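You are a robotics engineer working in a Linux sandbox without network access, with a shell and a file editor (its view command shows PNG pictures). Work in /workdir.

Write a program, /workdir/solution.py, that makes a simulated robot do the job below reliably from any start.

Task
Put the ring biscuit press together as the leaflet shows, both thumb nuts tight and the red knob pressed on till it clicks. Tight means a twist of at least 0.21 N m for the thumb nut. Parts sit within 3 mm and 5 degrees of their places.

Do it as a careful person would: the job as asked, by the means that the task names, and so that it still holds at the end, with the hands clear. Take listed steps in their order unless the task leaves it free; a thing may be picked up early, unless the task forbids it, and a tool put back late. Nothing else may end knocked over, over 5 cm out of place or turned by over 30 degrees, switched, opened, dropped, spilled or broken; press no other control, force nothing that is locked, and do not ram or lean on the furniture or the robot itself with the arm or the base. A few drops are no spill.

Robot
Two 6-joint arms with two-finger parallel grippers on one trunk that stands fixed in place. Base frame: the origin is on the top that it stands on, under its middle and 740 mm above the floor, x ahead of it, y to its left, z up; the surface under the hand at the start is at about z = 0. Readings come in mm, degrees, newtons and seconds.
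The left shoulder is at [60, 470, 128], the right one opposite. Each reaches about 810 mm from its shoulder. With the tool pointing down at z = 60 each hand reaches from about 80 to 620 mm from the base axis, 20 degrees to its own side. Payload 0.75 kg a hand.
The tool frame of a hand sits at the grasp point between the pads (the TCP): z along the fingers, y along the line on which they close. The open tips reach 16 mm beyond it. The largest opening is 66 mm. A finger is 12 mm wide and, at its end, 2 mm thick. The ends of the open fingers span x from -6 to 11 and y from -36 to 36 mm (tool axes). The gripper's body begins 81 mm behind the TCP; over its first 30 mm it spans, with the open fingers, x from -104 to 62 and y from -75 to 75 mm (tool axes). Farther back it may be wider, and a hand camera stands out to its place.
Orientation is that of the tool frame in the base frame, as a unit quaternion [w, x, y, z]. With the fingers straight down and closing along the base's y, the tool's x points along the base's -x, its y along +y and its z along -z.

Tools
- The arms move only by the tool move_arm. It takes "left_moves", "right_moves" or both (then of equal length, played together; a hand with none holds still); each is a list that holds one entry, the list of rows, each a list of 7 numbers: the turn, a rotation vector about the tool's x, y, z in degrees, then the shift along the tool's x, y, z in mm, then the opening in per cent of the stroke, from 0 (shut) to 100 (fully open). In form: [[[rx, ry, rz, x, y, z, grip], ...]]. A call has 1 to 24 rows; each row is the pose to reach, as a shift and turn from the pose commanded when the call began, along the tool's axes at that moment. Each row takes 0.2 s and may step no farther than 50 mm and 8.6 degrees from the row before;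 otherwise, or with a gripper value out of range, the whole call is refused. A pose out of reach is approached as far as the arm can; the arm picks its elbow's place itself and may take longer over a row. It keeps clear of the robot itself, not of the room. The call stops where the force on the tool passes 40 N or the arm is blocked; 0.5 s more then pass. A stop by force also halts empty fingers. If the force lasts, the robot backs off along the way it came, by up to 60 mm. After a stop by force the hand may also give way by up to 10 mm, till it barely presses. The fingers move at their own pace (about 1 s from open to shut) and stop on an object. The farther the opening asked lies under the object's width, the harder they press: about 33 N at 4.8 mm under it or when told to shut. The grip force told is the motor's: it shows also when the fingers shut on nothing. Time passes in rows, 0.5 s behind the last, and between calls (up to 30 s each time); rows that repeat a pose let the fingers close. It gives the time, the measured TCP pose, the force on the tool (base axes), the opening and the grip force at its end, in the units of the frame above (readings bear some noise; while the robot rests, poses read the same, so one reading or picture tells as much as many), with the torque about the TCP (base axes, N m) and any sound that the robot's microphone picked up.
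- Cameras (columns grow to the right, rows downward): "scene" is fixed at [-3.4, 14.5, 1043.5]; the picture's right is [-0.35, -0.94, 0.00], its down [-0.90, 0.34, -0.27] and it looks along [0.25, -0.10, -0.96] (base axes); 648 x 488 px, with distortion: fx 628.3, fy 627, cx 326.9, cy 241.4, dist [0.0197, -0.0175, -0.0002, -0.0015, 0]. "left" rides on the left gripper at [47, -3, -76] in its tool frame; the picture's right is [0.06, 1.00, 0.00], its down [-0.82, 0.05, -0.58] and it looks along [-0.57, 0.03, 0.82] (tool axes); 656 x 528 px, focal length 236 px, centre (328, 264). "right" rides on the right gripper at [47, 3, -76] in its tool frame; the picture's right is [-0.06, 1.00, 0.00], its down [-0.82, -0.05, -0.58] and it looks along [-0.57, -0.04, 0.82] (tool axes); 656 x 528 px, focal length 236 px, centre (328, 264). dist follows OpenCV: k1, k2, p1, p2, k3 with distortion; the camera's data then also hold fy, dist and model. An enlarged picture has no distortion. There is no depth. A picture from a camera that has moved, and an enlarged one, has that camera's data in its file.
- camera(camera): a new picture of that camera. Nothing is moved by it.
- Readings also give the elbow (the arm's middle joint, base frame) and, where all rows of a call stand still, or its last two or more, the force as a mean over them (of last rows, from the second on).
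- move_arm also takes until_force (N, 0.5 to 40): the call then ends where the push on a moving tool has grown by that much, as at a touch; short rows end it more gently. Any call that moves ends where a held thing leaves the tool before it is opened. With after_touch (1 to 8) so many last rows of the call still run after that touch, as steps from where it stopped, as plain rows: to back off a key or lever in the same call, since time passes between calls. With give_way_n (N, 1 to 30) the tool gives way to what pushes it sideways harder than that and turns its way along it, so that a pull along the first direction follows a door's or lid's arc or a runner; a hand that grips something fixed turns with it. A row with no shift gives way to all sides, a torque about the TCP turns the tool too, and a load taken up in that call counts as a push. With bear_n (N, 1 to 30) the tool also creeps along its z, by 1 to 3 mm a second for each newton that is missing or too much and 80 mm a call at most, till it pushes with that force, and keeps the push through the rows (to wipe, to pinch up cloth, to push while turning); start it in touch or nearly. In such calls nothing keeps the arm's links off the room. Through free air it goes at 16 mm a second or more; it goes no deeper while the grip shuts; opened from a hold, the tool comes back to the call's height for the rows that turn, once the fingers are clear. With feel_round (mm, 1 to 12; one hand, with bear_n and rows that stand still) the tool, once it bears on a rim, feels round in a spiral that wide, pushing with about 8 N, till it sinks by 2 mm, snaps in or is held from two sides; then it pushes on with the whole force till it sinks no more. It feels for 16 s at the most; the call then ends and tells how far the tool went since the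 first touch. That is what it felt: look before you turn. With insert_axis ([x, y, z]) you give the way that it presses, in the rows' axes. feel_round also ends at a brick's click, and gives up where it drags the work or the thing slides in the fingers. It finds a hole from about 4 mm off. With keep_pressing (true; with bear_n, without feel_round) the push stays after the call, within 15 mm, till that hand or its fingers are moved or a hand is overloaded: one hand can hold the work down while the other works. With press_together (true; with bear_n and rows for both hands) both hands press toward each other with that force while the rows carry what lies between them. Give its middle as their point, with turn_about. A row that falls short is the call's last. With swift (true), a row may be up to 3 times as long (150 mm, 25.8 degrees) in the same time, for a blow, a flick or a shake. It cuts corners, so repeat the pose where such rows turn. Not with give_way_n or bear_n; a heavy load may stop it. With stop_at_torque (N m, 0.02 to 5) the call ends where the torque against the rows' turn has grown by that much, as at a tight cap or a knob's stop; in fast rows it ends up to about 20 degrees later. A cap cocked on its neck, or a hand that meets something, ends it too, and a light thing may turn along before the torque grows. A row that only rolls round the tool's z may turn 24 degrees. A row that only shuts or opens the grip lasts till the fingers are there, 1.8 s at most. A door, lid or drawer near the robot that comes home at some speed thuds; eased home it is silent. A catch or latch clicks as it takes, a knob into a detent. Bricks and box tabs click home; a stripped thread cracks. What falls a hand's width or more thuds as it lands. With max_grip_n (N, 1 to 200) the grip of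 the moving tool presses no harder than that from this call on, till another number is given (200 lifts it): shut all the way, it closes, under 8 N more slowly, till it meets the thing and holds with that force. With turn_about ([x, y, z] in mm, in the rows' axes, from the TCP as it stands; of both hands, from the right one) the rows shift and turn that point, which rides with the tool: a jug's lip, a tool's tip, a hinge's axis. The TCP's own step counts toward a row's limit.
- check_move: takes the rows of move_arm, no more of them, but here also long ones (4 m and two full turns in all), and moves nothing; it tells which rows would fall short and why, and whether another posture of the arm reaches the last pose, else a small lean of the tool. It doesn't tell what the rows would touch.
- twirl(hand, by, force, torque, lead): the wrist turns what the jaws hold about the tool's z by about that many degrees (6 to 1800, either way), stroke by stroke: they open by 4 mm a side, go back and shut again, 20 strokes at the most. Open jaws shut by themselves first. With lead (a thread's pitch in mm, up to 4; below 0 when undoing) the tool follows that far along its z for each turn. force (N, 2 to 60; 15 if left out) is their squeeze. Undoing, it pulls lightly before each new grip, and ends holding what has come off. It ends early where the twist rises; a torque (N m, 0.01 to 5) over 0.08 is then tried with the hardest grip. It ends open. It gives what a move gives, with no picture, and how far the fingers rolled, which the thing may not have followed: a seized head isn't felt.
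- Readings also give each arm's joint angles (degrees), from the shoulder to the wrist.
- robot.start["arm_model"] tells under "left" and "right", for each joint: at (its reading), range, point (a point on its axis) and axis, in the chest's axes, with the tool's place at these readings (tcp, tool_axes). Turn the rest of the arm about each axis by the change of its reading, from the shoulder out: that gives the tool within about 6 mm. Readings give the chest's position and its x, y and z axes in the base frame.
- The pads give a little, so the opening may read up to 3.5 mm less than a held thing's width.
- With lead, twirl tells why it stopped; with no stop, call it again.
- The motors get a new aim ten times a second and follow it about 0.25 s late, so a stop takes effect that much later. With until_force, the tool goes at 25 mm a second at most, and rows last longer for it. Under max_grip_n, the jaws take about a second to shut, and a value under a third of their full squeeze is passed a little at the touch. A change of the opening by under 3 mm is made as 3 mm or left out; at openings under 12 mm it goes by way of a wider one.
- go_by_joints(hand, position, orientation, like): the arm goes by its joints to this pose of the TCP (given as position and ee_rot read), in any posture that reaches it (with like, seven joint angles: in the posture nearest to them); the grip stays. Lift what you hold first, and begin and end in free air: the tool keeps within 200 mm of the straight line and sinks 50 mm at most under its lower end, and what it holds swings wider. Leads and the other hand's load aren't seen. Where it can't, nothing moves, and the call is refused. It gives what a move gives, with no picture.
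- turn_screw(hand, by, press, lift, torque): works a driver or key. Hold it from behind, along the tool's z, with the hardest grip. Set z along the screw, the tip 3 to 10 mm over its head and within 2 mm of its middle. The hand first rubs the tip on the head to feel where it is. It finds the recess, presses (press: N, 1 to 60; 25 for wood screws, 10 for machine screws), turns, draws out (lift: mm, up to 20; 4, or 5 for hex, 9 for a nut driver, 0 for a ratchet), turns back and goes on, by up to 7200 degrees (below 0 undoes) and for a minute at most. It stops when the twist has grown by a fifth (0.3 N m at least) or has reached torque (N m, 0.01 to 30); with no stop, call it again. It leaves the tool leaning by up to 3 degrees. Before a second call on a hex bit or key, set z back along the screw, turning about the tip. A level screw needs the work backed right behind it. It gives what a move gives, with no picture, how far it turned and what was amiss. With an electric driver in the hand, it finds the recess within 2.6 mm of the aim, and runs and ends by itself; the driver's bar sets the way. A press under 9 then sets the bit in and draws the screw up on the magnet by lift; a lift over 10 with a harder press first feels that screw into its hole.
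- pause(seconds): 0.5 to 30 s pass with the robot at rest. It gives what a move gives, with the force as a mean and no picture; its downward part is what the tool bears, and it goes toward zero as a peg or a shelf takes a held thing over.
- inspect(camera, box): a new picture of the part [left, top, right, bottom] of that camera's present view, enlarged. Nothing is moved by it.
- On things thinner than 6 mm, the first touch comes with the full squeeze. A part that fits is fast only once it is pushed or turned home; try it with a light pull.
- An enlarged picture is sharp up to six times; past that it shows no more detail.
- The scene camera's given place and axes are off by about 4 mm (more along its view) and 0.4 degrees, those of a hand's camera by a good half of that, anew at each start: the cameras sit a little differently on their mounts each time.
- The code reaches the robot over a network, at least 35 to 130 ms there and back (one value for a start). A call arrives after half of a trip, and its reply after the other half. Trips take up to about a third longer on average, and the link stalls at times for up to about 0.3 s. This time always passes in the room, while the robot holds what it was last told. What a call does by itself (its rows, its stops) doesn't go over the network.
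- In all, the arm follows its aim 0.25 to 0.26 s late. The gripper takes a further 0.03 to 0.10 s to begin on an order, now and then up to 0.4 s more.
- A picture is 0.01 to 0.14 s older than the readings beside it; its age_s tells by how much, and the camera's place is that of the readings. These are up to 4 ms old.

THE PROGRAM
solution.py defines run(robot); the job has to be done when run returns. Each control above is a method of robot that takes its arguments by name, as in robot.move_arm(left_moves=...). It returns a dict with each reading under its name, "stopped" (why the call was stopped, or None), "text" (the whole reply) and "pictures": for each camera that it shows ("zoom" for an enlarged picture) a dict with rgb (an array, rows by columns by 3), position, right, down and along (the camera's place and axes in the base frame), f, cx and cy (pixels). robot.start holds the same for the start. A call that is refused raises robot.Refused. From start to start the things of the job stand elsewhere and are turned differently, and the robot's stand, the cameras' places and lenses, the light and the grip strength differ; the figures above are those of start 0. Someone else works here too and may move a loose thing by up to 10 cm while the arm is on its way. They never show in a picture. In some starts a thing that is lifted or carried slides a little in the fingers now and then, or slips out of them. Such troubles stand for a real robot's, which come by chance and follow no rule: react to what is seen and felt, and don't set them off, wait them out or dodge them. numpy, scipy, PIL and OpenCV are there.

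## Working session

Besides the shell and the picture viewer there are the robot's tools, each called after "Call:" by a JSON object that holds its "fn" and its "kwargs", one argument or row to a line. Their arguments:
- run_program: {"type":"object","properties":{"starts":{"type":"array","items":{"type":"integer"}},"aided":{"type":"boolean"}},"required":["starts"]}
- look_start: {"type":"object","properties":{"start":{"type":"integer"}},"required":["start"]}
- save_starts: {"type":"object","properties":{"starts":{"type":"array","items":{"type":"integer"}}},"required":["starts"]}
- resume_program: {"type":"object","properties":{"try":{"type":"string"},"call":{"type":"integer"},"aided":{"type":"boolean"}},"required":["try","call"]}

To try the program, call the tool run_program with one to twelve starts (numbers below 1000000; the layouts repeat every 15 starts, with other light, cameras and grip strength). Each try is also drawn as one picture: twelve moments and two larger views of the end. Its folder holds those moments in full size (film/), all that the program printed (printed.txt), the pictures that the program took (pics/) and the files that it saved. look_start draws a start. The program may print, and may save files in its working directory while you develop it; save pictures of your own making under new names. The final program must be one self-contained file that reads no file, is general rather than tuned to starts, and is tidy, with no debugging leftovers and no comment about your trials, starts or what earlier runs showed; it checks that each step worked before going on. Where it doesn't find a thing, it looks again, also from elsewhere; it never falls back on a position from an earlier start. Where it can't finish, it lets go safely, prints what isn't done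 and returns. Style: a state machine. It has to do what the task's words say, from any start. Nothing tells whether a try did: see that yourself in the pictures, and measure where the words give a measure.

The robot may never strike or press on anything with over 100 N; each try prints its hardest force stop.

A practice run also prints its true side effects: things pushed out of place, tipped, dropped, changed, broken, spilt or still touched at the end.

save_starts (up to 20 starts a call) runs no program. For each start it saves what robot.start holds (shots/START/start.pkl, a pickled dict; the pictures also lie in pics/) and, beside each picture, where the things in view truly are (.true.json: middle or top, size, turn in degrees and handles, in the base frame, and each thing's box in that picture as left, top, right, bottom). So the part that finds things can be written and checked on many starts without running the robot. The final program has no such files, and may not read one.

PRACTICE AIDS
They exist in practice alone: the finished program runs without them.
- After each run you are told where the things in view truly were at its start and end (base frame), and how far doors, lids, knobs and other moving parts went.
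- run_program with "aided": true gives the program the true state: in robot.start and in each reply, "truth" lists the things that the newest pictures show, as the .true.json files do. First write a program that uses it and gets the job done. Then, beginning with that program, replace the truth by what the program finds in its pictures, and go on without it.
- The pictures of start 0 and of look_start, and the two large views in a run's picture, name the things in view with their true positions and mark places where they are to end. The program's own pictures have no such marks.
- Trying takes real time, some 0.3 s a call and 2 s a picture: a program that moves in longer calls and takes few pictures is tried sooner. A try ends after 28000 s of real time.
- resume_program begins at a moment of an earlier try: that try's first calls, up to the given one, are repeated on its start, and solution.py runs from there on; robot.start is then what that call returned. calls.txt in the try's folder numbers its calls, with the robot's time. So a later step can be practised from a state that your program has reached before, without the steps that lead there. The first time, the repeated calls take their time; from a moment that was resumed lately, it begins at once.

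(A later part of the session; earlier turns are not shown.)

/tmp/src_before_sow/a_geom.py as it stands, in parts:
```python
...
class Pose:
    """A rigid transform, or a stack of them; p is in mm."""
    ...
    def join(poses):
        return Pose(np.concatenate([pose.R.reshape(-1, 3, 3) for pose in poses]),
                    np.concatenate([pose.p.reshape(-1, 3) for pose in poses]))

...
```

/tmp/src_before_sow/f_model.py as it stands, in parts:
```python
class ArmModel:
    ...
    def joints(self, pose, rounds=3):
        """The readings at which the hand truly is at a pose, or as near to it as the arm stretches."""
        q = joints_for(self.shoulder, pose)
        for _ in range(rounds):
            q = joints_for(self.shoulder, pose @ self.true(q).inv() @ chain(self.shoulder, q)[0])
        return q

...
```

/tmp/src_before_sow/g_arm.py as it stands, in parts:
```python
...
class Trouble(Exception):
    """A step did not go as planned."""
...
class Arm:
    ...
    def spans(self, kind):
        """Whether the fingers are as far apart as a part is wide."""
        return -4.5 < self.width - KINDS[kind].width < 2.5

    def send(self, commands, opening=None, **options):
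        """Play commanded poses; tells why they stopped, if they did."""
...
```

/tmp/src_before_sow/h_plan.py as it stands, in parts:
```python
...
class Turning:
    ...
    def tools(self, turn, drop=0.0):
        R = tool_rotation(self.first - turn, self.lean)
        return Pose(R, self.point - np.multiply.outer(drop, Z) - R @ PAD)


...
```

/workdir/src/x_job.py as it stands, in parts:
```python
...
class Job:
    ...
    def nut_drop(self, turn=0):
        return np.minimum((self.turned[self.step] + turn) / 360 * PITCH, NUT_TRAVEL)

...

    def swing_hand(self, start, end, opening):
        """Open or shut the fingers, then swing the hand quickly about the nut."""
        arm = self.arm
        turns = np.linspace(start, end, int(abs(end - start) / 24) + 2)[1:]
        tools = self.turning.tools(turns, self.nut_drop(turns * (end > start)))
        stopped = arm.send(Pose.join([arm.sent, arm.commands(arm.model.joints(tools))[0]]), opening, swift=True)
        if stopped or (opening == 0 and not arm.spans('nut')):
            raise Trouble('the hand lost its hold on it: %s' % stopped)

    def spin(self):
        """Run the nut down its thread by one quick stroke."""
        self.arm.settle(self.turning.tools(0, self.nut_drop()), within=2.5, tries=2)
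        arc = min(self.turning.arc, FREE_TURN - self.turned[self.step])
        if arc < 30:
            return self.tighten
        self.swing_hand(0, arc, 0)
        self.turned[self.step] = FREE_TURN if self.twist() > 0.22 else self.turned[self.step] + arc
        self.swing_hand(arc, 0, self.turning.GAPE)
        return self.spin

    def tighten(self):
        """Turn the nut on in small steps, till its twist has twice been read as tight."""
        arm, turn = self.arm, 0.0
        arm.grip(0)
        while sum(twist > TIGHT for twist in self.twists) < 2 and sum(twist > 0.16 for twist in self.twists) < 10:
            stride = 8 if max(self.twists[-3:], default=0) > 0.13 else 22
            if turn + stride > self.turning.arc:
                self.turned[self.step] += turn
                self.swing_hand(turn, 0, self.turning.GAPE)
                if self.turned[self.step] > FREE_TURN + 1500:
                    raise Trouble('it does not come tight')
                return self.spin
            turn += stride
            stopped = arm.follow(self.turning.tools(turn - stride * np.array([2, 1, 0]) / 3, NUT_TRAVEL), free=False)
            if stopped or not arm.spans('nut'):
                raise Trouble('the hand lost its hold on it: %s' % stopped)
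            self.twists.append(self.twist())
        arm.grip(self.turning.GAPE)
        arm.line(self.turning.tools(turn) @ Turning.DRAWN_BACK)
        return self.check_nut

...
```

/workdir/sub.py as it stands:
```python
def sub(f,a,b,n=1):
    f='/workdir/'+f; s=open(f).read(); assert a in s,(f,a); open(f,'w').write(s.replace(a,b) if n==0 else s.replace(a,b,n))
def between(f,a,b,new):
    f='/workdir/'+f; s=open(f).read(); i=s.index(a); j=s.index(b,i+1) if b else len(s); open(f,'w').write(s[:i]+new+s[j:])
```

```bash
cd /workdir && sed -n '/^class Turning/,/^def plan_push/p' src/h_plan.py; cat src/e_kin.py
```

```text
class Turning:
    """A way to turn a nut: the hand swings clockwise about the post, from a first azimuth through an arc."""
    GAPE, DRAWN_BACK = 38.0, Pose(p=-27 * Z)

    def __init__(self, arm, point, lean, first=0.0, arc=0.0):
        self.arm, self.point, self.lean, self.first, self.arc = arm, point, lean, first, arc

    def tools(self, turn, drop=0.0):
        R = tool_rotation(self.first - turn, self.lean)
        return Pose(R, self.point - np.multiply.outer(drop, Z) - R @ PAD)


def plan_turning(world, arms, nut, point):
    """A long and easy swing of a hand about a nut, with the pads at a point."""
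    options, turns = [], np.arange(0, 720, 7.5)
    for arm, lean in product(arms, (0, 5, 10, 15, 19, 23, 27, 33)):
        tools = Turning(arm, point, lean).tools(turns)
        slack = world.slack(arm, tools, Turning.GAPE, [nut])
        costs = posture_cost(arm, tools) + 8 * np.maximum(1.3 - slack, 0) ** 2
        fine = (costs < 6) & np.isfinite(posture_cost(arm, tools @ Turning.DRAWN_BACK))
        fine[1:] &= np.abs(np.diff(joints_for(arm.shoulder, tools), axis=0)).max(1) < 15
        for first, steps in product(range(48), range(5, 33)):
            swept = slice(first, first + steps + 1)
            if fine[swept].all():
                options.append((costs[swept].mean() + 0.15 * costs[swept].max() + lean / 12 + 50 / steps,
                                Turning(arm, point, lean, -turns[first], 7.5 * steps)))
    if not options:
        raise Trouble('no way to turn the nut')
    return min(options, key=lambda option: option[0])[1]


def plan_push(world, arms, knob, top):
# ---------------------------------------------------------------- the arm's build

SHOULDERS = {'left': np.array([60, 470, 128.0]), 'right': np.array([60, -470, 128.0])}
UPPER_ARM, UPPER_BEND, FOREARM, HAND = 305.85, 11.227, 300.0, 199.7
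TOOL_AXES = np.array([[0, 0, 1], [0, 1, 0], [-1, 0, 0.0]])
JOINT_LOW = np.array([-170, -95, 34, -150, 12, -168.0])
JOINT_HIGH = np.array([170, 66, 168, 150, 119, 168.0])
OPEN = 66.0
PAD, TIP = np.array([3.0, 0, 9.0]), np.array([3.8, 0, 16.5])
FINGER = np.array([(16.5, -1.1, 8.7, 0, 2.4), (-33, -21.1, 18.1, 6.1, 26.4), (-58, -29, 28, 9, 28)])


def tool_rotation(azimuth, tilt):
    """The tool pointing down, leaning by tilt toward an azimuth, with its camera on the near side."""
    return about(Z, azimuth) @ about(Y, 90 - tilt) @ TOOL_AXES


def chain(shoulder, q):
    """Tool pose, and a point on and the direction of each joint's axis."""
    q = np.asarray(q).T
    waist = about(Z, q[0])
    elbow = shoulder + (waist @ about(Y, q[1] + UPPER_BEND))[..., 2] * UPPER_ARM
    fore = waist @ about(Y, q[1] + q[2] - 90)
    wrist = elbow + fore[..., 0] * FOREARM
    rolled = fore @ about(X, q[3])
    R = rolled @ about(Y, q[4]) @ about(X, q[5]) @ TOOL_AXES
    points = np.stack(np.broadcast_arrays(shoulder, shoulder, elbow, wrist, wrist, wrist), -2)
    axes = np.stack([waist[..., 2], waist[..., 1], waist[..., 1], fore[..., 0], rolled[..., 1], R[..., 2]], -2)
    return Pose(R, wrist + R[..., 2] * HAND), points, axes


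def joints_for(shoulder, tool):
    """Joint angles (elbow up, wrist bent down) for a tool pose, or as near to it as the arm stretches."""
    to_wrist = tool.p - tool.axis * HAND - shoulder
    span = np.clip(norm(to_wrist), 10, UPPER_ARM + FOREARM - 2.5)
    rise = 90 - angle(to_wrist, Z)
    at_shoulder, at_wrist = (np.degrees(np.arccos(np.clip((span ** 2 + a ** 2 - b ** 2) / (2 * span * a), -1, 1)))
                             for a, b in ((UPPER_ARM, FOREARM), (FOREARM, UPPER_ARM)))
    waist, lift, dip = heading(to_wrist), 90 - rise - at_shoulder - UPPER_BEND, at_wrist - rise
    M = about(Y, -dip) @ about(Z, -waist) @ tool.R @ TOOL_AXES.T
    hand = np.degrees([np.arctan2(M[..., 1, 0], -M[..., 2, 0]), np.arccos(np.clip(M[..., 0, 0], -1, 1)),
                       np.arctan2(M[..., 0, 1], M[..., 0, 2])])
    return np.stack([waist, lift, dip - lift + 90, *hand], -1)


def finger(side, width, grown=0.0):
    """The hull of a finger in the tool frame; grown, it is the part of the picture that the finger may hide."""
    rows = FINGER if grown else FINGER[:2]
    corners = [(x, side * (width / 2 + y), z + grown) for z, x0, x1, y0, y1 in rows
               for x in (x0 - grown, x1 + grown) for y in (y0 - grown, y1 + grown)]
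    if grown:
        corners += [(x, side * (width / 2 + y), -81) for x in (-24, 24) for y in (2, 32)]
    return Hull(np.array(corners), beyond=-10)


@lru_cache(None)
def finger_balls(width):
    """Balls (x, y, z, radius) that fill the fingers in the tool frame."""
    balls = []
    for z in (15, 11, 6, 0, -8, -18, -30, -44):
        x0, x1, y0, y1 = (np.interp(z, FINGER[::-1, 0], column) for column in FINGER[::-1, 1:].T)
        radius = (y1 - y0) / 2
        balls += [(x, side * (width / 2 + y0 + radius), z, radius) for side in (1, -1)
                  for x in np.linspace(x0 + 0.7 * radius, x1 - 0.7 * radius, 4)]
    return np.array(balls)


@lru_cache(None)
def palm_balls(width):
    """Balls that fill the rest of the hand: finger roots, rail, both cameras and the wrist."""
    balls = [(x, side * (width / 2 + 18), z, 13) for side in (1, -1) for x, z in ((-17, -54), (17, -54), (0, -70))]
    balls += [(x, y, -93, 14) for x in (-10, 10) for y in np.linspace(-65, 65, 9)]
    balls += [(x, y, -102, 5) for x in (-29, 29) for y in np.linspace(-70, 70, 11)]
    balls += [(52, 0, -85, 13), (33, 0, -90, 8), (-30, 0, -97, 9), (-48, 0, -132, 14)]
    balls += [(x, y, z, 15) for x, z in ((-91, -117), (-70, -129)) for y in (-10, 10)]
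    balls += [(-8, 0, -125, 30), (0, 0, -160, 38), (0, 0, -200, 45)]
    return np.array(balls, float)
```

```bash
cd /workdir && python - <<'EOF'
from sub import *
between('src/x_job.py','''    def swing_hand(self, start, end, opening):''','''    def spin(self):''','''    def swing_hand(self, turns, drops, opening):
        """Open or shut the fingers, then swing the hand quickly about the nut."""
        arm = self.arm
        commands = arm.commands(arm.model.joints(self.turning.tools(turns, drops)))[0]
        stopped = arm.send(Pose.join([arm.sent, commands]), opening, swift=True)
        if stopped or (opening == 0 and not arm.spans('nut')):
            raise Trouble('the hand lost its hold on it: %s' % stopped)

    def swing_back(self, turn):
        """Let go of the nut and swing back in an arch, so that the fingertips cannot catch the bridge."""
        turns = np.linspace(turn, 0, int(turn / 24) + 2)
        self.swing_hand(np.array([turn, *turns, 0]), self.nut_drop() - np.append(np.full(len(turns) + 1, 9), 0),
                        self.turning.GAPE)

''')
sub('src/x_job.py','''        self.swing_hand(0, arc, 0)
''','''        turns = np.linspace(0, arc, int(arc / 24) + 2)[1:]
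        self.swing_hand(turns, self.nut_drop(turns), 0)
''')
sub('src/x_job.py',"self.swing_hand(arc, 0, self.turning.GAPE)","self.swing_back(arc)")
sub('src/x_job.py',"self.swing_hand(turn, 0, self.turning.GAPE)","self.swing_back(turn)")
EOF
awk "/STATE tick_off \('nut', 1/{p=1} /STATE press_knob/{p=0} p" runs/023_start47/log.txt | sed -E 's/ sd \[.*//; s/ +/ /g; s/\[ /[/g; s/ \]/]/g; s/^\[([0-9]+) ([0-9]+)s ([0-9]+)\]/\1/' | grep -v "weigh board\|weigh leaf\|_stand \|STATE \(lift\|check\|carry\|insp\)" | cut -c1-250 | head -60; grep -E "^(51[3-5]) " runs/023_start47/moves.txt | sed -E 's/ee_rot[^|]*\|//g; s/(left|right)_//g' | cut -c1-700
```

```text
497 STATE tick_off ('nut', 1)
497 STATE choose ('nut', 1)
497 plan knob [444. -241. 12.] tilt 179 right ASIDE tilt 95 cost 6.5 pad [2.38 0. 17.17] lean 128 pick q [12. 43. 80. 44. 88. -132.] put q [18. 42. 69. 17. 96. 30.] at [465.4 -284.13 23.04]
497 STATE reach ('knob', 0)
498 move r 15 to [471.15 -272.35 41.99] err [0.61 1.85 -0.27] [0.05 0.3 -0.4] F [1.2 -0.3 1.5] w 58.3
500 fit f107_inspect_part_knob ['right'] score 0.47 n 531 shift [-2.93 2.66 3.57] turn [0.92 0.92 -0.]
500 weigh knob [441. -238. 15.] tilt 180 q 0.46 g 0.2
500 find knob knob [438. -234. 12.] tilt 176 q 0.54 g 1.4 right
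501 fit f108_inspect_part_knob ['right'] score 0.46 n 583 shift [3.16 -4.45 3.83] turn [3.85 3.41 0.01]
501 weigh knob [441. -238. 16.] tilt 179 q 0.45 g 0.3
501 STATE grasp ('knob', 0)
502 move r 3 to [456. -255.49 29.13] err [0.08 -0.16 -0.87] [-0.14 -0.12 0.17] F [3.5 0.2 1.4] w 58.3
503 move r 3 to [444.57 -241.94 16.1] err [0.21 -0. 0.08] [-0.12 0. 0.31] F [4.2 -1.1 -0.2] w 58.3
504 move r 1 to [443.01 -240.09 14.32] err [-0.71 -0.06 -0.9] [-0. 0.24 -0.26] F [5.8 1.2 -1.6] w 58.3
506 move r 7 to [442.31 -239.84 63.72] err [0.47 -0.14 -3.46] [0.26 0.45 0.55] F [-0.5 0.7 -3.2] w 40.3
507 fit f109_check_hold_knob ['right'] score 0.56 n 289 shift [-0.05 0.56 1.29] turn [1.72 1.28 -0.04]
507 fit f109_check_hold_knob ['right'] score 0.56 n 290 shift [-0. 0.51 8.35] turn [1.76 1.22 -0.01]
507 fit f109_check_hold_knob ['right'] score 0.56 n 289 shift [-0.02 0.5 15.34] turn [1.72 1.25 -0.01]
507 fit f109_check_hold_knob ['right'] score 0.56 n 289 shift [-0.09 0.53 22.31] turn [1.53 1.4 0.01]
507 in hand: pad [2.28 0.33 19.04] axis [0.77 -0. 0.64]
509 move r 29 to [446.96 -278.85 66.65] err [0.89 0.75 4.83] [0.54 -0.51 0.14] F [-5.8 -1.8 -0.7] w 40.3
509 STATE put_down ('knob', 0)
510 fit f110_put_down_knob ['right'] score 0.42 n 473 shift [0.27 0.11 -0.07] turn [-0.05 -0.46 -0.46]
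510 fit f110_put_down_knob ['right'] score 0.41 n 472 shift [0.31 0.06 6.16] turn [-0.14 -0.71 -0.45]
510 fit f110_put_down_knob ['right'] score 0.41 n 472 shift [0.3 0.01 12.92] turn [-0.16 -0.79 -0.48]
510 fit f110_put_down_knob ['right'] score 0.38 n 442 shift [0.89 -2.3 8.04] turn [-0.24 -0.67 0.51]
510 fit f110_put_down_knob ['right'] score 0.26 n 388 shift [2.9 -3.03 -5.18] turn [-1.04 -0.01 -0.1]
510 fit f110_put_down_knob ['right'] score 0.24 n 423 shift [-0.42 0.82 -20.98] turn [2.58 8.44 0.01]
510 fit f110_put_down_knob ['right'] score 0.26 n 431 shift [3.18 -7.35 -3.02] turn [-6.41 -6.19 1.43]
510 fit f110_put_down_knob ['right'] score 0.25 n 387 shift [1.2 -0.56 -13.08] turn [-0.45 4.68 1.6]
510 fit f110_put_down_knob ['right'] score 0.31 n 463 shift [-1.18 0.49 -2.89] turn [6.48 23.79 0.15]
510 fit f110_put_down_knob ['right'] score 0.42 n 473 shift [-0.09 0.21 -1.27] turn [3.81 13.9 -0.07]
510 fit f110_put_down_knob ['right'] score 0.42 n 472 shift [0.32 0.12 -0.52] turn [-0.11 -0.6 -0.48]
510 fit f110_put_down_knob ['right'] score 0.45 n 356 shift [0.05 0.27 -0.16] turn [-2.74 -10.11 -0.52]
510 fit f110_put_down_knob ['right'] score 0.32 n 371 shift [-0.7 0.69 3.09] turn [-5.11 -18.16 -1.32]
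510 fit f110_put_down_knob ['right'] score 0.35 n 260 shift [-1.29 -0.72 -7.79] turn [-4.33 -13.97 -1.19]
510 fit f110_put_down_knob ['right'] score 0.30 n 253 shift [-0.06 0.6 -8.16] turn [-7.69 -28.36 -0.38]
510 fit f110_put_down_knob ['right'] score 0.24 n 227 shift [3.24 -5.02 -10.47] turn [-6.86 -18.51 -1.6]
510 fit f110_put_down_knob ['right'] score 0.32 n 181 shift [3.19 -3.49 -22.34] turn [-0.43 -6.96 0.2]
511 move r 6 to [446.69 -278.96 30.73] err [-1.05 0.15 0.88] [0.04 -0.32 -0.18] F [-3.9 0.4 0.7] w 40.3
512 move r 3 to [446.69 -278.96 21.23] err [0.21 0.48 2.25] [-0.06 0.06 -0.25] F [-6.8 -2.9 3.1] w 40.3
514 move r 6 to [472.27 -284.99 59.53] err [0.21 0.52 -0.13] [0.24 -0.05 0.1] F [-6.8 -1.8 0.2] w 50.0
514 STATE choose ('knob', 0)
514 plan knob [450. -280. 22.] tilt 95 right seat cost 0.7 pad [0. 0. 21.] lean 52 pick q [43. 16. 123. -69. 38. -65.] put q [53. 5. 95. 34. 36. -44.] at [320.61 -5.58 222.]
514 STATE reach ('knob', 0)
515 STOPPED stopped in row 5 (right hand): the force on the tool passed its limit at 54 N (the readings are from after the stop); the commanded pose is now the measured one
515 move r 43 to [412.83 -269.35 58.11] err [77.73 -73.29 24.42] [6.11 -1.43 -176.76] F [7. 1.3 3.4] w 58.3
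515 TROUBLE reach the right arm: stopped in row 5 (right hand): the force on the tool passed its limit at 54 N (the readings are from after the stop); the commanded pose is now the measured one
515 STATE recover ('knob', 0)
515 STATE survey ('knob', 0)
516 move l 20 to [290.04 419.74 290.52] err [-3.7 4.05 3.66] [-1. -0.93 0.23] F [3.9 0.8 4.2] w 38.5
517 move r 21 to [290.04 -419.74 290.52] err [-8.12 -0.94 0.62] [-0.11 -2.06 -0.89] F [3.2 -0.6 3.7] w 58.3
534 weigh knob [447. -282. 20.] tilt 95 q 0.46 g 1.9
534 world: stand [321. -6. 100.] tilt 0; dish [321. -6. 28.] tilt 0; yoke [321. -6. 80.] tilt 0; cup [321. -5. 83.] tilt 1; die [321. -5. 90.] tilt 1; barrel [321. -5. 124.] tilt 0; plunger [321. -6. 169.] tilt 0; sleeve [367. -48. 127.] tilt 0; slee
534 STATE audit ('knob', 0)
534 STATE search ('knob', 0)
534 STATE choose ('knob', 0)
534 plan knob [450. -280. 22.] tilt 95 right seat cost 2.4 pad [-0. 0. 21.] lean 75 pick q [28. 11. 120. -7. 23. -129.] put q [39. 37. 59. 74. 97. -98.] at [320.61 -5.58 222.]
534 STATE reach ('knob', 0)
535 move r 17 to [425.78 -285.83 66.58] err [0.43 1.78 -0.41] [-0.5 -0.44 -0.14] F [0.5 0.4 2.7] w 58.3
513 put_down {} [1] clock: 958.0 | position: [268.2, 44.1, 235.8] |  force: [-0.3, 0.4, 0.3] | ft_torque: [-0.01, -0.01, 0.01] | grip_width: 38.5 | grasp_force: 0.1 | joint angles: [63.6, 26.7, 0.0, 50.6, 0.8, 104.5, 60.0] | elbow: [143.9, 301.8, 369.0] | position: [444.5, -275.2, 24.5] |  force: [-0.1, -0.1, -1.1] | ft_torque: [0.02, -0.12, 0.01] | grip_width: 50.0 | grasp_force: 0.1 | joint angles: [18.7, 41.9, 0.0, 71.9, 17.9, 95.1, 29.5] | elbow: [292.0, -392.0, 311.9] | right joints allow a turn about the tool's z of: [140.0, -200.0] | chest position: [0.0, 0.2, 127.8] | chest axes: [[1.0, 0.0, 0.0], [0.0, 1.0, 0.0], [0.0, 0.0,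 1.0]]
514 put_down {} [7] clock: 960.0 | position: [268.2, 44.1, 235.8] |  force: [-0.2, -0.1, 0.7] | ft_torque: [0.04, -0.02, 0.01] | grip_width: 38.5 | grasp_force: 0.1 | joint angles: [63.6, 26.7, 0.0, 50.6, 0.8, 104.6, 60.0] | elbow: [143.9, 301.8, 369.0] | position: [469.6, -280.9, 61.3] |  force: [-6.8, -1.8, 0.2] | ft_torque: [0.05, -0.12, -0.04] | grip_width: 50.0 | grasp_force: 0.1 | joint angles: [17.3, 43.9, 0.0, 60.7, 17.7, 104.3, 30.8] | elbow: [300.0, -394.9, 303.1] | right joints allow a turn about the tool's z of: [140.0, -200.0] | chest position: [0.0, 0.2, 127.8] | chest axes: [[1.0, 0.0, 0.0], [0.0, 1.0, 0.0], [0.0, 0.0, 1.0]]
515 reach {} [24] clock: 964.0 | position: [268.3, 44.0, 235.7] |  force: [-1.5, 1.6, -0.6] | ft_torque: [-0.04, -0.06, 0.0] | grip_width: 38.5 | grasp_force: 0.1 | joint angles: [63.6, 26.7, 0.0, 50.6, 0.8, 104.6, 60.0] | elbow: [143.9, 301.8, 369.0] | position: [488.0, -338.9, 83.9] |  force: [7.0, 1.3, 3.4] | ft_torque: [-0.05, -0.23, -0.02] | grip_width: 58.3 | grasp_force: 0.0 | joint angles: [11.0, 47.0, 0.0, 51.9, 15.2, 115.3, 24.1] | elbow: [314.8, -421.1, 289.0] | right joints allow a turn about the tool's z of: [150.0, -190.0] | chest position: [0.0, 0.2, 127.8] | chest axes: [[1.0, 0.0, 0.0002], [0.0, 1.0, -0.0001], [-0.0002, 0.0001, 1.0]] | stops so far: 1, the hardest at 54 N | 
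```

```bash
cd /workdir && cat src/h_plan.py | sed -n 1,215p; ls runs/023_start47/film
```

```text
# ---------------------------------------------------------------- what is in the way

ROOM_SIDE = 568.0
FIXTURES = [Body('post', Pose(), Shape().turned([(0, 0), (50, 0), (50, 50), (36, 50), (36, 125), (0, 125)])),
            Body('boom', Pose(about(Y, -17), 100 * Z), Shape().turned([(0, 0), (26, 0), (26, 550), (0, 550)])),
            Body('head', Pose(p=(-125, 0, 640)), Shape().turned([(0, 0), (80, 0), (80, 85), (0, 85)]))]
FIXTURES += [Body('foot', Pose(p=flat(p)), Shape().turned([(0, 0), (110, 0), (110, 28), (125, 28), (125, 90), (0, 90)]))
             for p in SHOULDERS.values()]


def arm_balls(shoulder, tools, width, held=None):
    """Centres (for each pose), radii and wanted margins of the balls that fill an arm and what it holds."""
    hand = np.vstack([finger_balls(width), palm_balls(width)] + ([] if held is None else [filling(held)]))
    joints = chain(shoulder, joints_for(shoulder, tools))[1]
    links = [joints[:, i, None] + (joints[:, i + 1, None] - joints[:, i, None]) * np.linspace(first, 1, 6)[:, None]
             for i, first in ((1, 0.45), (2, 0.2))]
    radii = np.concatenate([hand[:, 3], [42] * 5 + [52] + [38] * 6])
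    margins = np.concatenate([np.interp(hand[:, 2], [-70, 10], [8, 1.0]), [12] * 12])
    return np.concatenate([tools(hand[:, :3])] + links, 1), radii, margins


def filling(body):
    """Balls that roughly fill a body."""
    balls = []
    for solid in body.shape.solids:
        half = np.array([*np.broadcast_to(solid.size, 2), (solid.high - solid.low) / 2])
        radius = max(half.min(), 4.0)
        steps = [np.linspace(-h, h, int(2 * h / radius / 1.5) + 1 + (h > 0)) for h in np.maximum(half - radius, 0)]
        grid = np.stack(np.meshgrid(*steps), -1).reshape(-1, 3)
        if solid.round:
            grid[:, :2] *= np.minimum(1, max(half[0] - radius, 0) / (norm(grid[:, :2]) + 1e-6))[:, None]
        centres = body.pose(grid + [*solid.centre, solid.low + half[2]])
        balls.append(np.column_stack([centres, np.full(len(grid), radius)]))
    return np.vstack(balls)


class World:
    """The stand, the parts in place on it, the loose parts and the other things on the table.
    Ghosts are parts that a closer look did not bear out."""

    def __init__(self):
        self.stand, self.placed, self.loose, self.others, self.ghosts = None, {}, [], [], []

    @property
    def press(self):
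        return [self.stand, *self.placed.values()] if self.stand else []

    @property
    def bodies(self):
        return self.press + self.loose + self.others

    def distances(self, centres, skip=(), balls=None):
        """How far each point is from the table, the walls, the things and, if given, a set of balls."""
        found = np.minimum(centres[..., 2], ROOM_SIDE - np.abs(centres[..., 1]))
        for body in self.bodies + FIXTURES:
            near = norm(centres - body.middle) < body.radius + 80
            if near.any() and not any(body is other for other in skip):
                found[near] = np.minimum(found[near], body.distance(centres[near]))
        return found if balls is None else np.minimum(found, ball_distances(centres, balls))

    def slack(self, arm, tools, width, skip=(), balls=None, held=None):
        """For each pose the least clearance of the arm, as a share of the margin that is wanted."""
        centres, radii, margins = arm_balls(arm.shoulder, tools, width, held)
        return ((self.distances(centres, skip, balls) - radii) / margins).min(1)

    def ground(self, x, y):
        """The height of the table, a board or the stand's base at each place."""
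        heights = np.zeros(TABLE_HIGH[::-1] - TABLE_LOW[::-1], np.float32)
        for body in [body for body in self.others if body.kind == 'board'] + self.press[:1]:
            base = body.shape.solids[0]
            outline = body.pose(np.array([(1, 1, 0), (1, -1, 0), (-1, -1, 0), (-1, 1, 0)]) * [*base.size - 3, 0])
            cv2.fillConvexPoly(heights, np.int32(outline[:, :2] - TABLE_LOW), round(base.high + 0.5))
        if self.stand:
            cv2.circle(heights, np.int32(self.stand.pose.p[:2] - TABLE_LOW), 30, 23, 8)
        return cv2.remap(heights, np.float32(x - TABLE_LOW[0]), np.float32(y - TABLE_LOW[1]), cv2.INTER_NEAREST)

    def free_spots(self, part):
        """A few bare places on the table where a part is in nobody's way, best first."""
        spots = np.array([(x, y, 4.0) for x in range(90, 500, 15) for y in range(-400, 401, 15)])
        room = np.min([body.distance(spots) + 20 * (body.kind == 'board') for body in self.bodies + FIXTURES
                       if body is not part], 0)
        costs = np.maximum(part.radius + 45 - room, 0) / 5 + np.maximum(200 - norm(spots - self.stand.pose.p), 0) / 15
        costs += norm(spots - part.middle) / 150 + np.maximum(np.abs(spots[:, 1]) - 330, 0) / 20
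        costs[room < part.shape.high[0] + 28] = np.inf
        chosen = []
        while np.isfinite(costs.min()) and len(chosen) < 4:
            chosen.append(flat(spots[np.argmin(costs)]))
            costs[norm(spots - chosen[-1]) < 90] = np.inf
        return chosen

    def on_stand(self, body):
        """Whether a loose part lies where the press is to be built."""
        points = self.stand.pose.local(filling(body)[:, :3])
        return np.any((np.abs(points[:, 0]) < 95) & (np.abs(points[:, 1]) < 48))


def ball_distances(points, balls):
    centres, radii = balls
    squares = np.sum(points ** 2, -1)[..., None] - 2 * points @ centres.T + np.sum(centres ** 2, -1)
    return (np.sqrt(np.maximum(squares, 0)) - radii).min(-1)


def space_of(arm, tools=None):
    """The balls of an arm where it is, or at poses that it is to take, grown for safety."""
    centres, radii, _ = arm_balls(arm.shoulder, Pose.join([arm.pose if tools is None else tools]), OPEN, arm.held)
    index = np.arange(len(radii))
    wanted = np.flatnonzero((radii > 8) | (index < 8) | (index >= len(finger_balls(OPEN))) & (index % 3 == 0))
    return centres[:, wanted].reshape(-1, 3), np.tile(radii[wanted] + 10, len(centres))


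def posture_cost(arm, tools):
    """How awkward each pose is for the arm; infinite where it is out of reach."""
    q = arm.model.joints(tools, rounds=1)
    cost = (np.maximum(55 - q[..., 2], 0) / 20) ** 2 + (np.maximum(q[..., 2] - 145, 0) / 25) ** 2
    cost += (np.maximum(35 - q[..., 4], 0) / 20) ** 2 + (np.maximum(q[..., 4] - 105, 0) / 15) ** 2
    cost += (q[..., 3] / 110) ** 2 + (q[..., 5] / 150) ** 4
    return np.where(np.all((q > JOINT_LOW) & (q < JOINT_HIGH), -1), cost, np.inf)


def crowding(slack):
    return np.where(slack > 0.3, 1.5 * np.maximum(2 - slack, 0) ** 2, np.inf)


def cheapest(costs, extra, limit=np.inf, tries=40):
    """The index and total of the least cost, where extra(index) adds a part that is slow to work out."""
    best, least = None, limit
    for index in np.argsort(costs)[:tries]:
        if costs[index] >= least:
            break
        total = costs[index] + extra(index)
        if total < least:
            best, least = index, total
    return best, (np.inf if best is None else least)


# ---------------------------------------------------------------- routes

def by_joints(arm, start, end):
    first, last = joints_for(arm.shoulder, start), joints_for(arm.shoulder, end)
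    shares = np.linspace(0, 1, int(np.abs(last - first).max() / 1.5) + 2)
    return chain(arm.shoulder, first + np.outer(shares, last - first))[0]


def route(world, arm, goal):
    """A clear path to a pose: straight out of the start, by the joints, and straight into the goal."""
    start, other = arm.pose, space_of(arm.rig.other(arm))
    width = max(arm.width, arm.opening)
    held = arm.held and arm.held.at(arm.held.pose @ Pose(p=-KINDS[arm.held.kind].slide * Z))

    def survey(tools):
        centres, radii, _ = arm_balls(arm.shoulder, tools, width, held)
        return centres, world.distances(centres, balls=other) - radii

    end_centres, end_room = survey(Pose.join([start, goal]))

    def clear(path, margin=14.0):
        q = joints_for(arm.shoulder, path)
        low, high = np.minimum(JOINT_LOW, q[[0, -1]].min(0)) - 4, np.maximum(JOINT_HIGH, q[[0, -1]].max(0)) + 4
        if np.any((q < low) | (q > high)) or np.abs(np.diff(q, axis=0)).max() > 20:
            return False
        centres, room = survey(path[::2])
        wanted = (end_room[:, None] - 1.5 + 0.12 * norm(centres - end_centres[:, None])).min(0)
        return np.all(room >= np.minimum(wanted, margin))

    def exits(pose):
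        """Ends of straight ways out of a pose, each with a cost; a narrow way costs more."""
        back = unit(flat(-pose.axis) + 1e-3 * flat(arm.shoulder - pose.p))
        shifts = [40 * Z, 90 * Z, 160 * Z, -60 * pose.axis, -130 * pose.axis, 70 * back, 130 * back + 30 * Z]
        ways = [straight(pose, pose.shifted(shift)) for shift in shifts]
        return [(pose, 0)] + [(way[-1], norm(way.p[-1] - pose.p) + 400 * (not clear(way))) for way in ways
                              if np.isfinite(posture_cost(arm, way[-1])) and clear(way, 6.0)]

    pairs = sorted(((first + norm(a.p - b.p) + last, [a, b]) for (a, first), (b, last)
                    in product(exits(start), exits(goal))), key=lambda pair: pair[0])
    random = np.random.default_rng(0)
    trials = [stops for _, stops in pairs]
    for k in range(240):
        a, b = trials[random.integers(len(pairs))]
        middle = (joints_for(arm.shoulder, a) + joints_for(arm.shoulder, b)) / 2
        middle += [0, -12, 0, 0, 0, 0] + random.normal(size=6) * np.array([8, 8, 10, 15, 15, 20]) * (1 + k / 100)
        trials.append([a, chain(arm.shoulder, np.clip(middle, JOINT_LOW, JOINT_HIGH))[0], b])
    for stops in trials:
        legs = [by_joints(arm, a, b) for a, b in zip(stops, stops[1:])]
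        if all(clear(leg) for leg in legs):
            return Pose.join([straight(start, stops[0]), *legs, straight(stops[-1], goal)])
    raise Trouble('no clear way for the %s arm' % arm.side)


# ---------------------------------------------------------------- grips

APPROACH, HOVER = 50.0, 9.0


def holds_of(name):
    """Ways to hold a part: the tool's pose in the part's frame, its lean from the part's axis, and a cost."""
    kind = KINDS[name]
    for lean in np.arange(-45, 46, 7.5) if kind.plate else np.arange(-172.5, 180, 7.5):
        R = tool_rotation(0, lean)
        for rank, place in enumerate(kind.holds):
            if kind.plate:
                point = [place, 0, 4.3 + (finger_balls(0)[:8, :3] - PAD).dot(-R[2]).max()]
                yield Pose(R, point - R @ PAD), lean, (place / 14) ** 2 + (lean / 40) ** 2
            else:
                for short in (0, 3) if 50 < abs(lean) < 130 else (0,):
                    cost = 0.4 * rank + ((abs(lean) - 33) / 45) ** 2 + short / 4
                    yield Pose(R, Z * place - R @ (PAD + Z * short)), lean, cost


def spun(body):
    """The poses in which a part looks the same as it does now."""
    kind, pose = KINDS[body.kind], body.pose
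    if not kind.plate:
        pose = Pose(about(Z, heading(pose.axis)) @ about(Y, angle(pose.axis, Z)), pose.p)
    poses = [pose]
    if kind.reversible:
00_0s.png
01_57s.png
02_102s.png
03_129s.png
04_195s.png
05_245s.png
06_349s.png
07_445s.png
08_614s.png
09_760s.png
10_993s.png
11_1064s.png
```

```bash
cd /workdir && ls && wc -l src/*.py && cat build.sh
```

```text
__pycache__
build.sh
exp
lg.sh
mont.py
pics
runs
shots
solution.py
src
src_v1
start0
sub.py
view
worlds
worlds2
worlds_det
   134 src/a_geom.py
   211 src/b_shapes.py
    64 src/c_parts.py
   267 src/d_fit.py
   258 src/d_search.py
    79 src/e_kin.py
    75 src/f_model.py
   149 src/g_arm.py
   408 src/h_plan.py
   112 src/i_rig.py
   645 src/x_job.py
   139 src/y_dev.py
     2 src/z_run.py
  2543 total
#!/bin/bash
# ./build.sh            -> final solution.py ; ./build.sh dev [extra files] -> with logging
cd /workdir
if [ "$1" = dev ]; then shift; cat src/[a-x]_*.py src/y_dev.py "$@" exp/trace.py > solution.py
else cat src/[a-x]_*.py src/z_run.py > solution.py; fi
python -m py_compile solution.py
```

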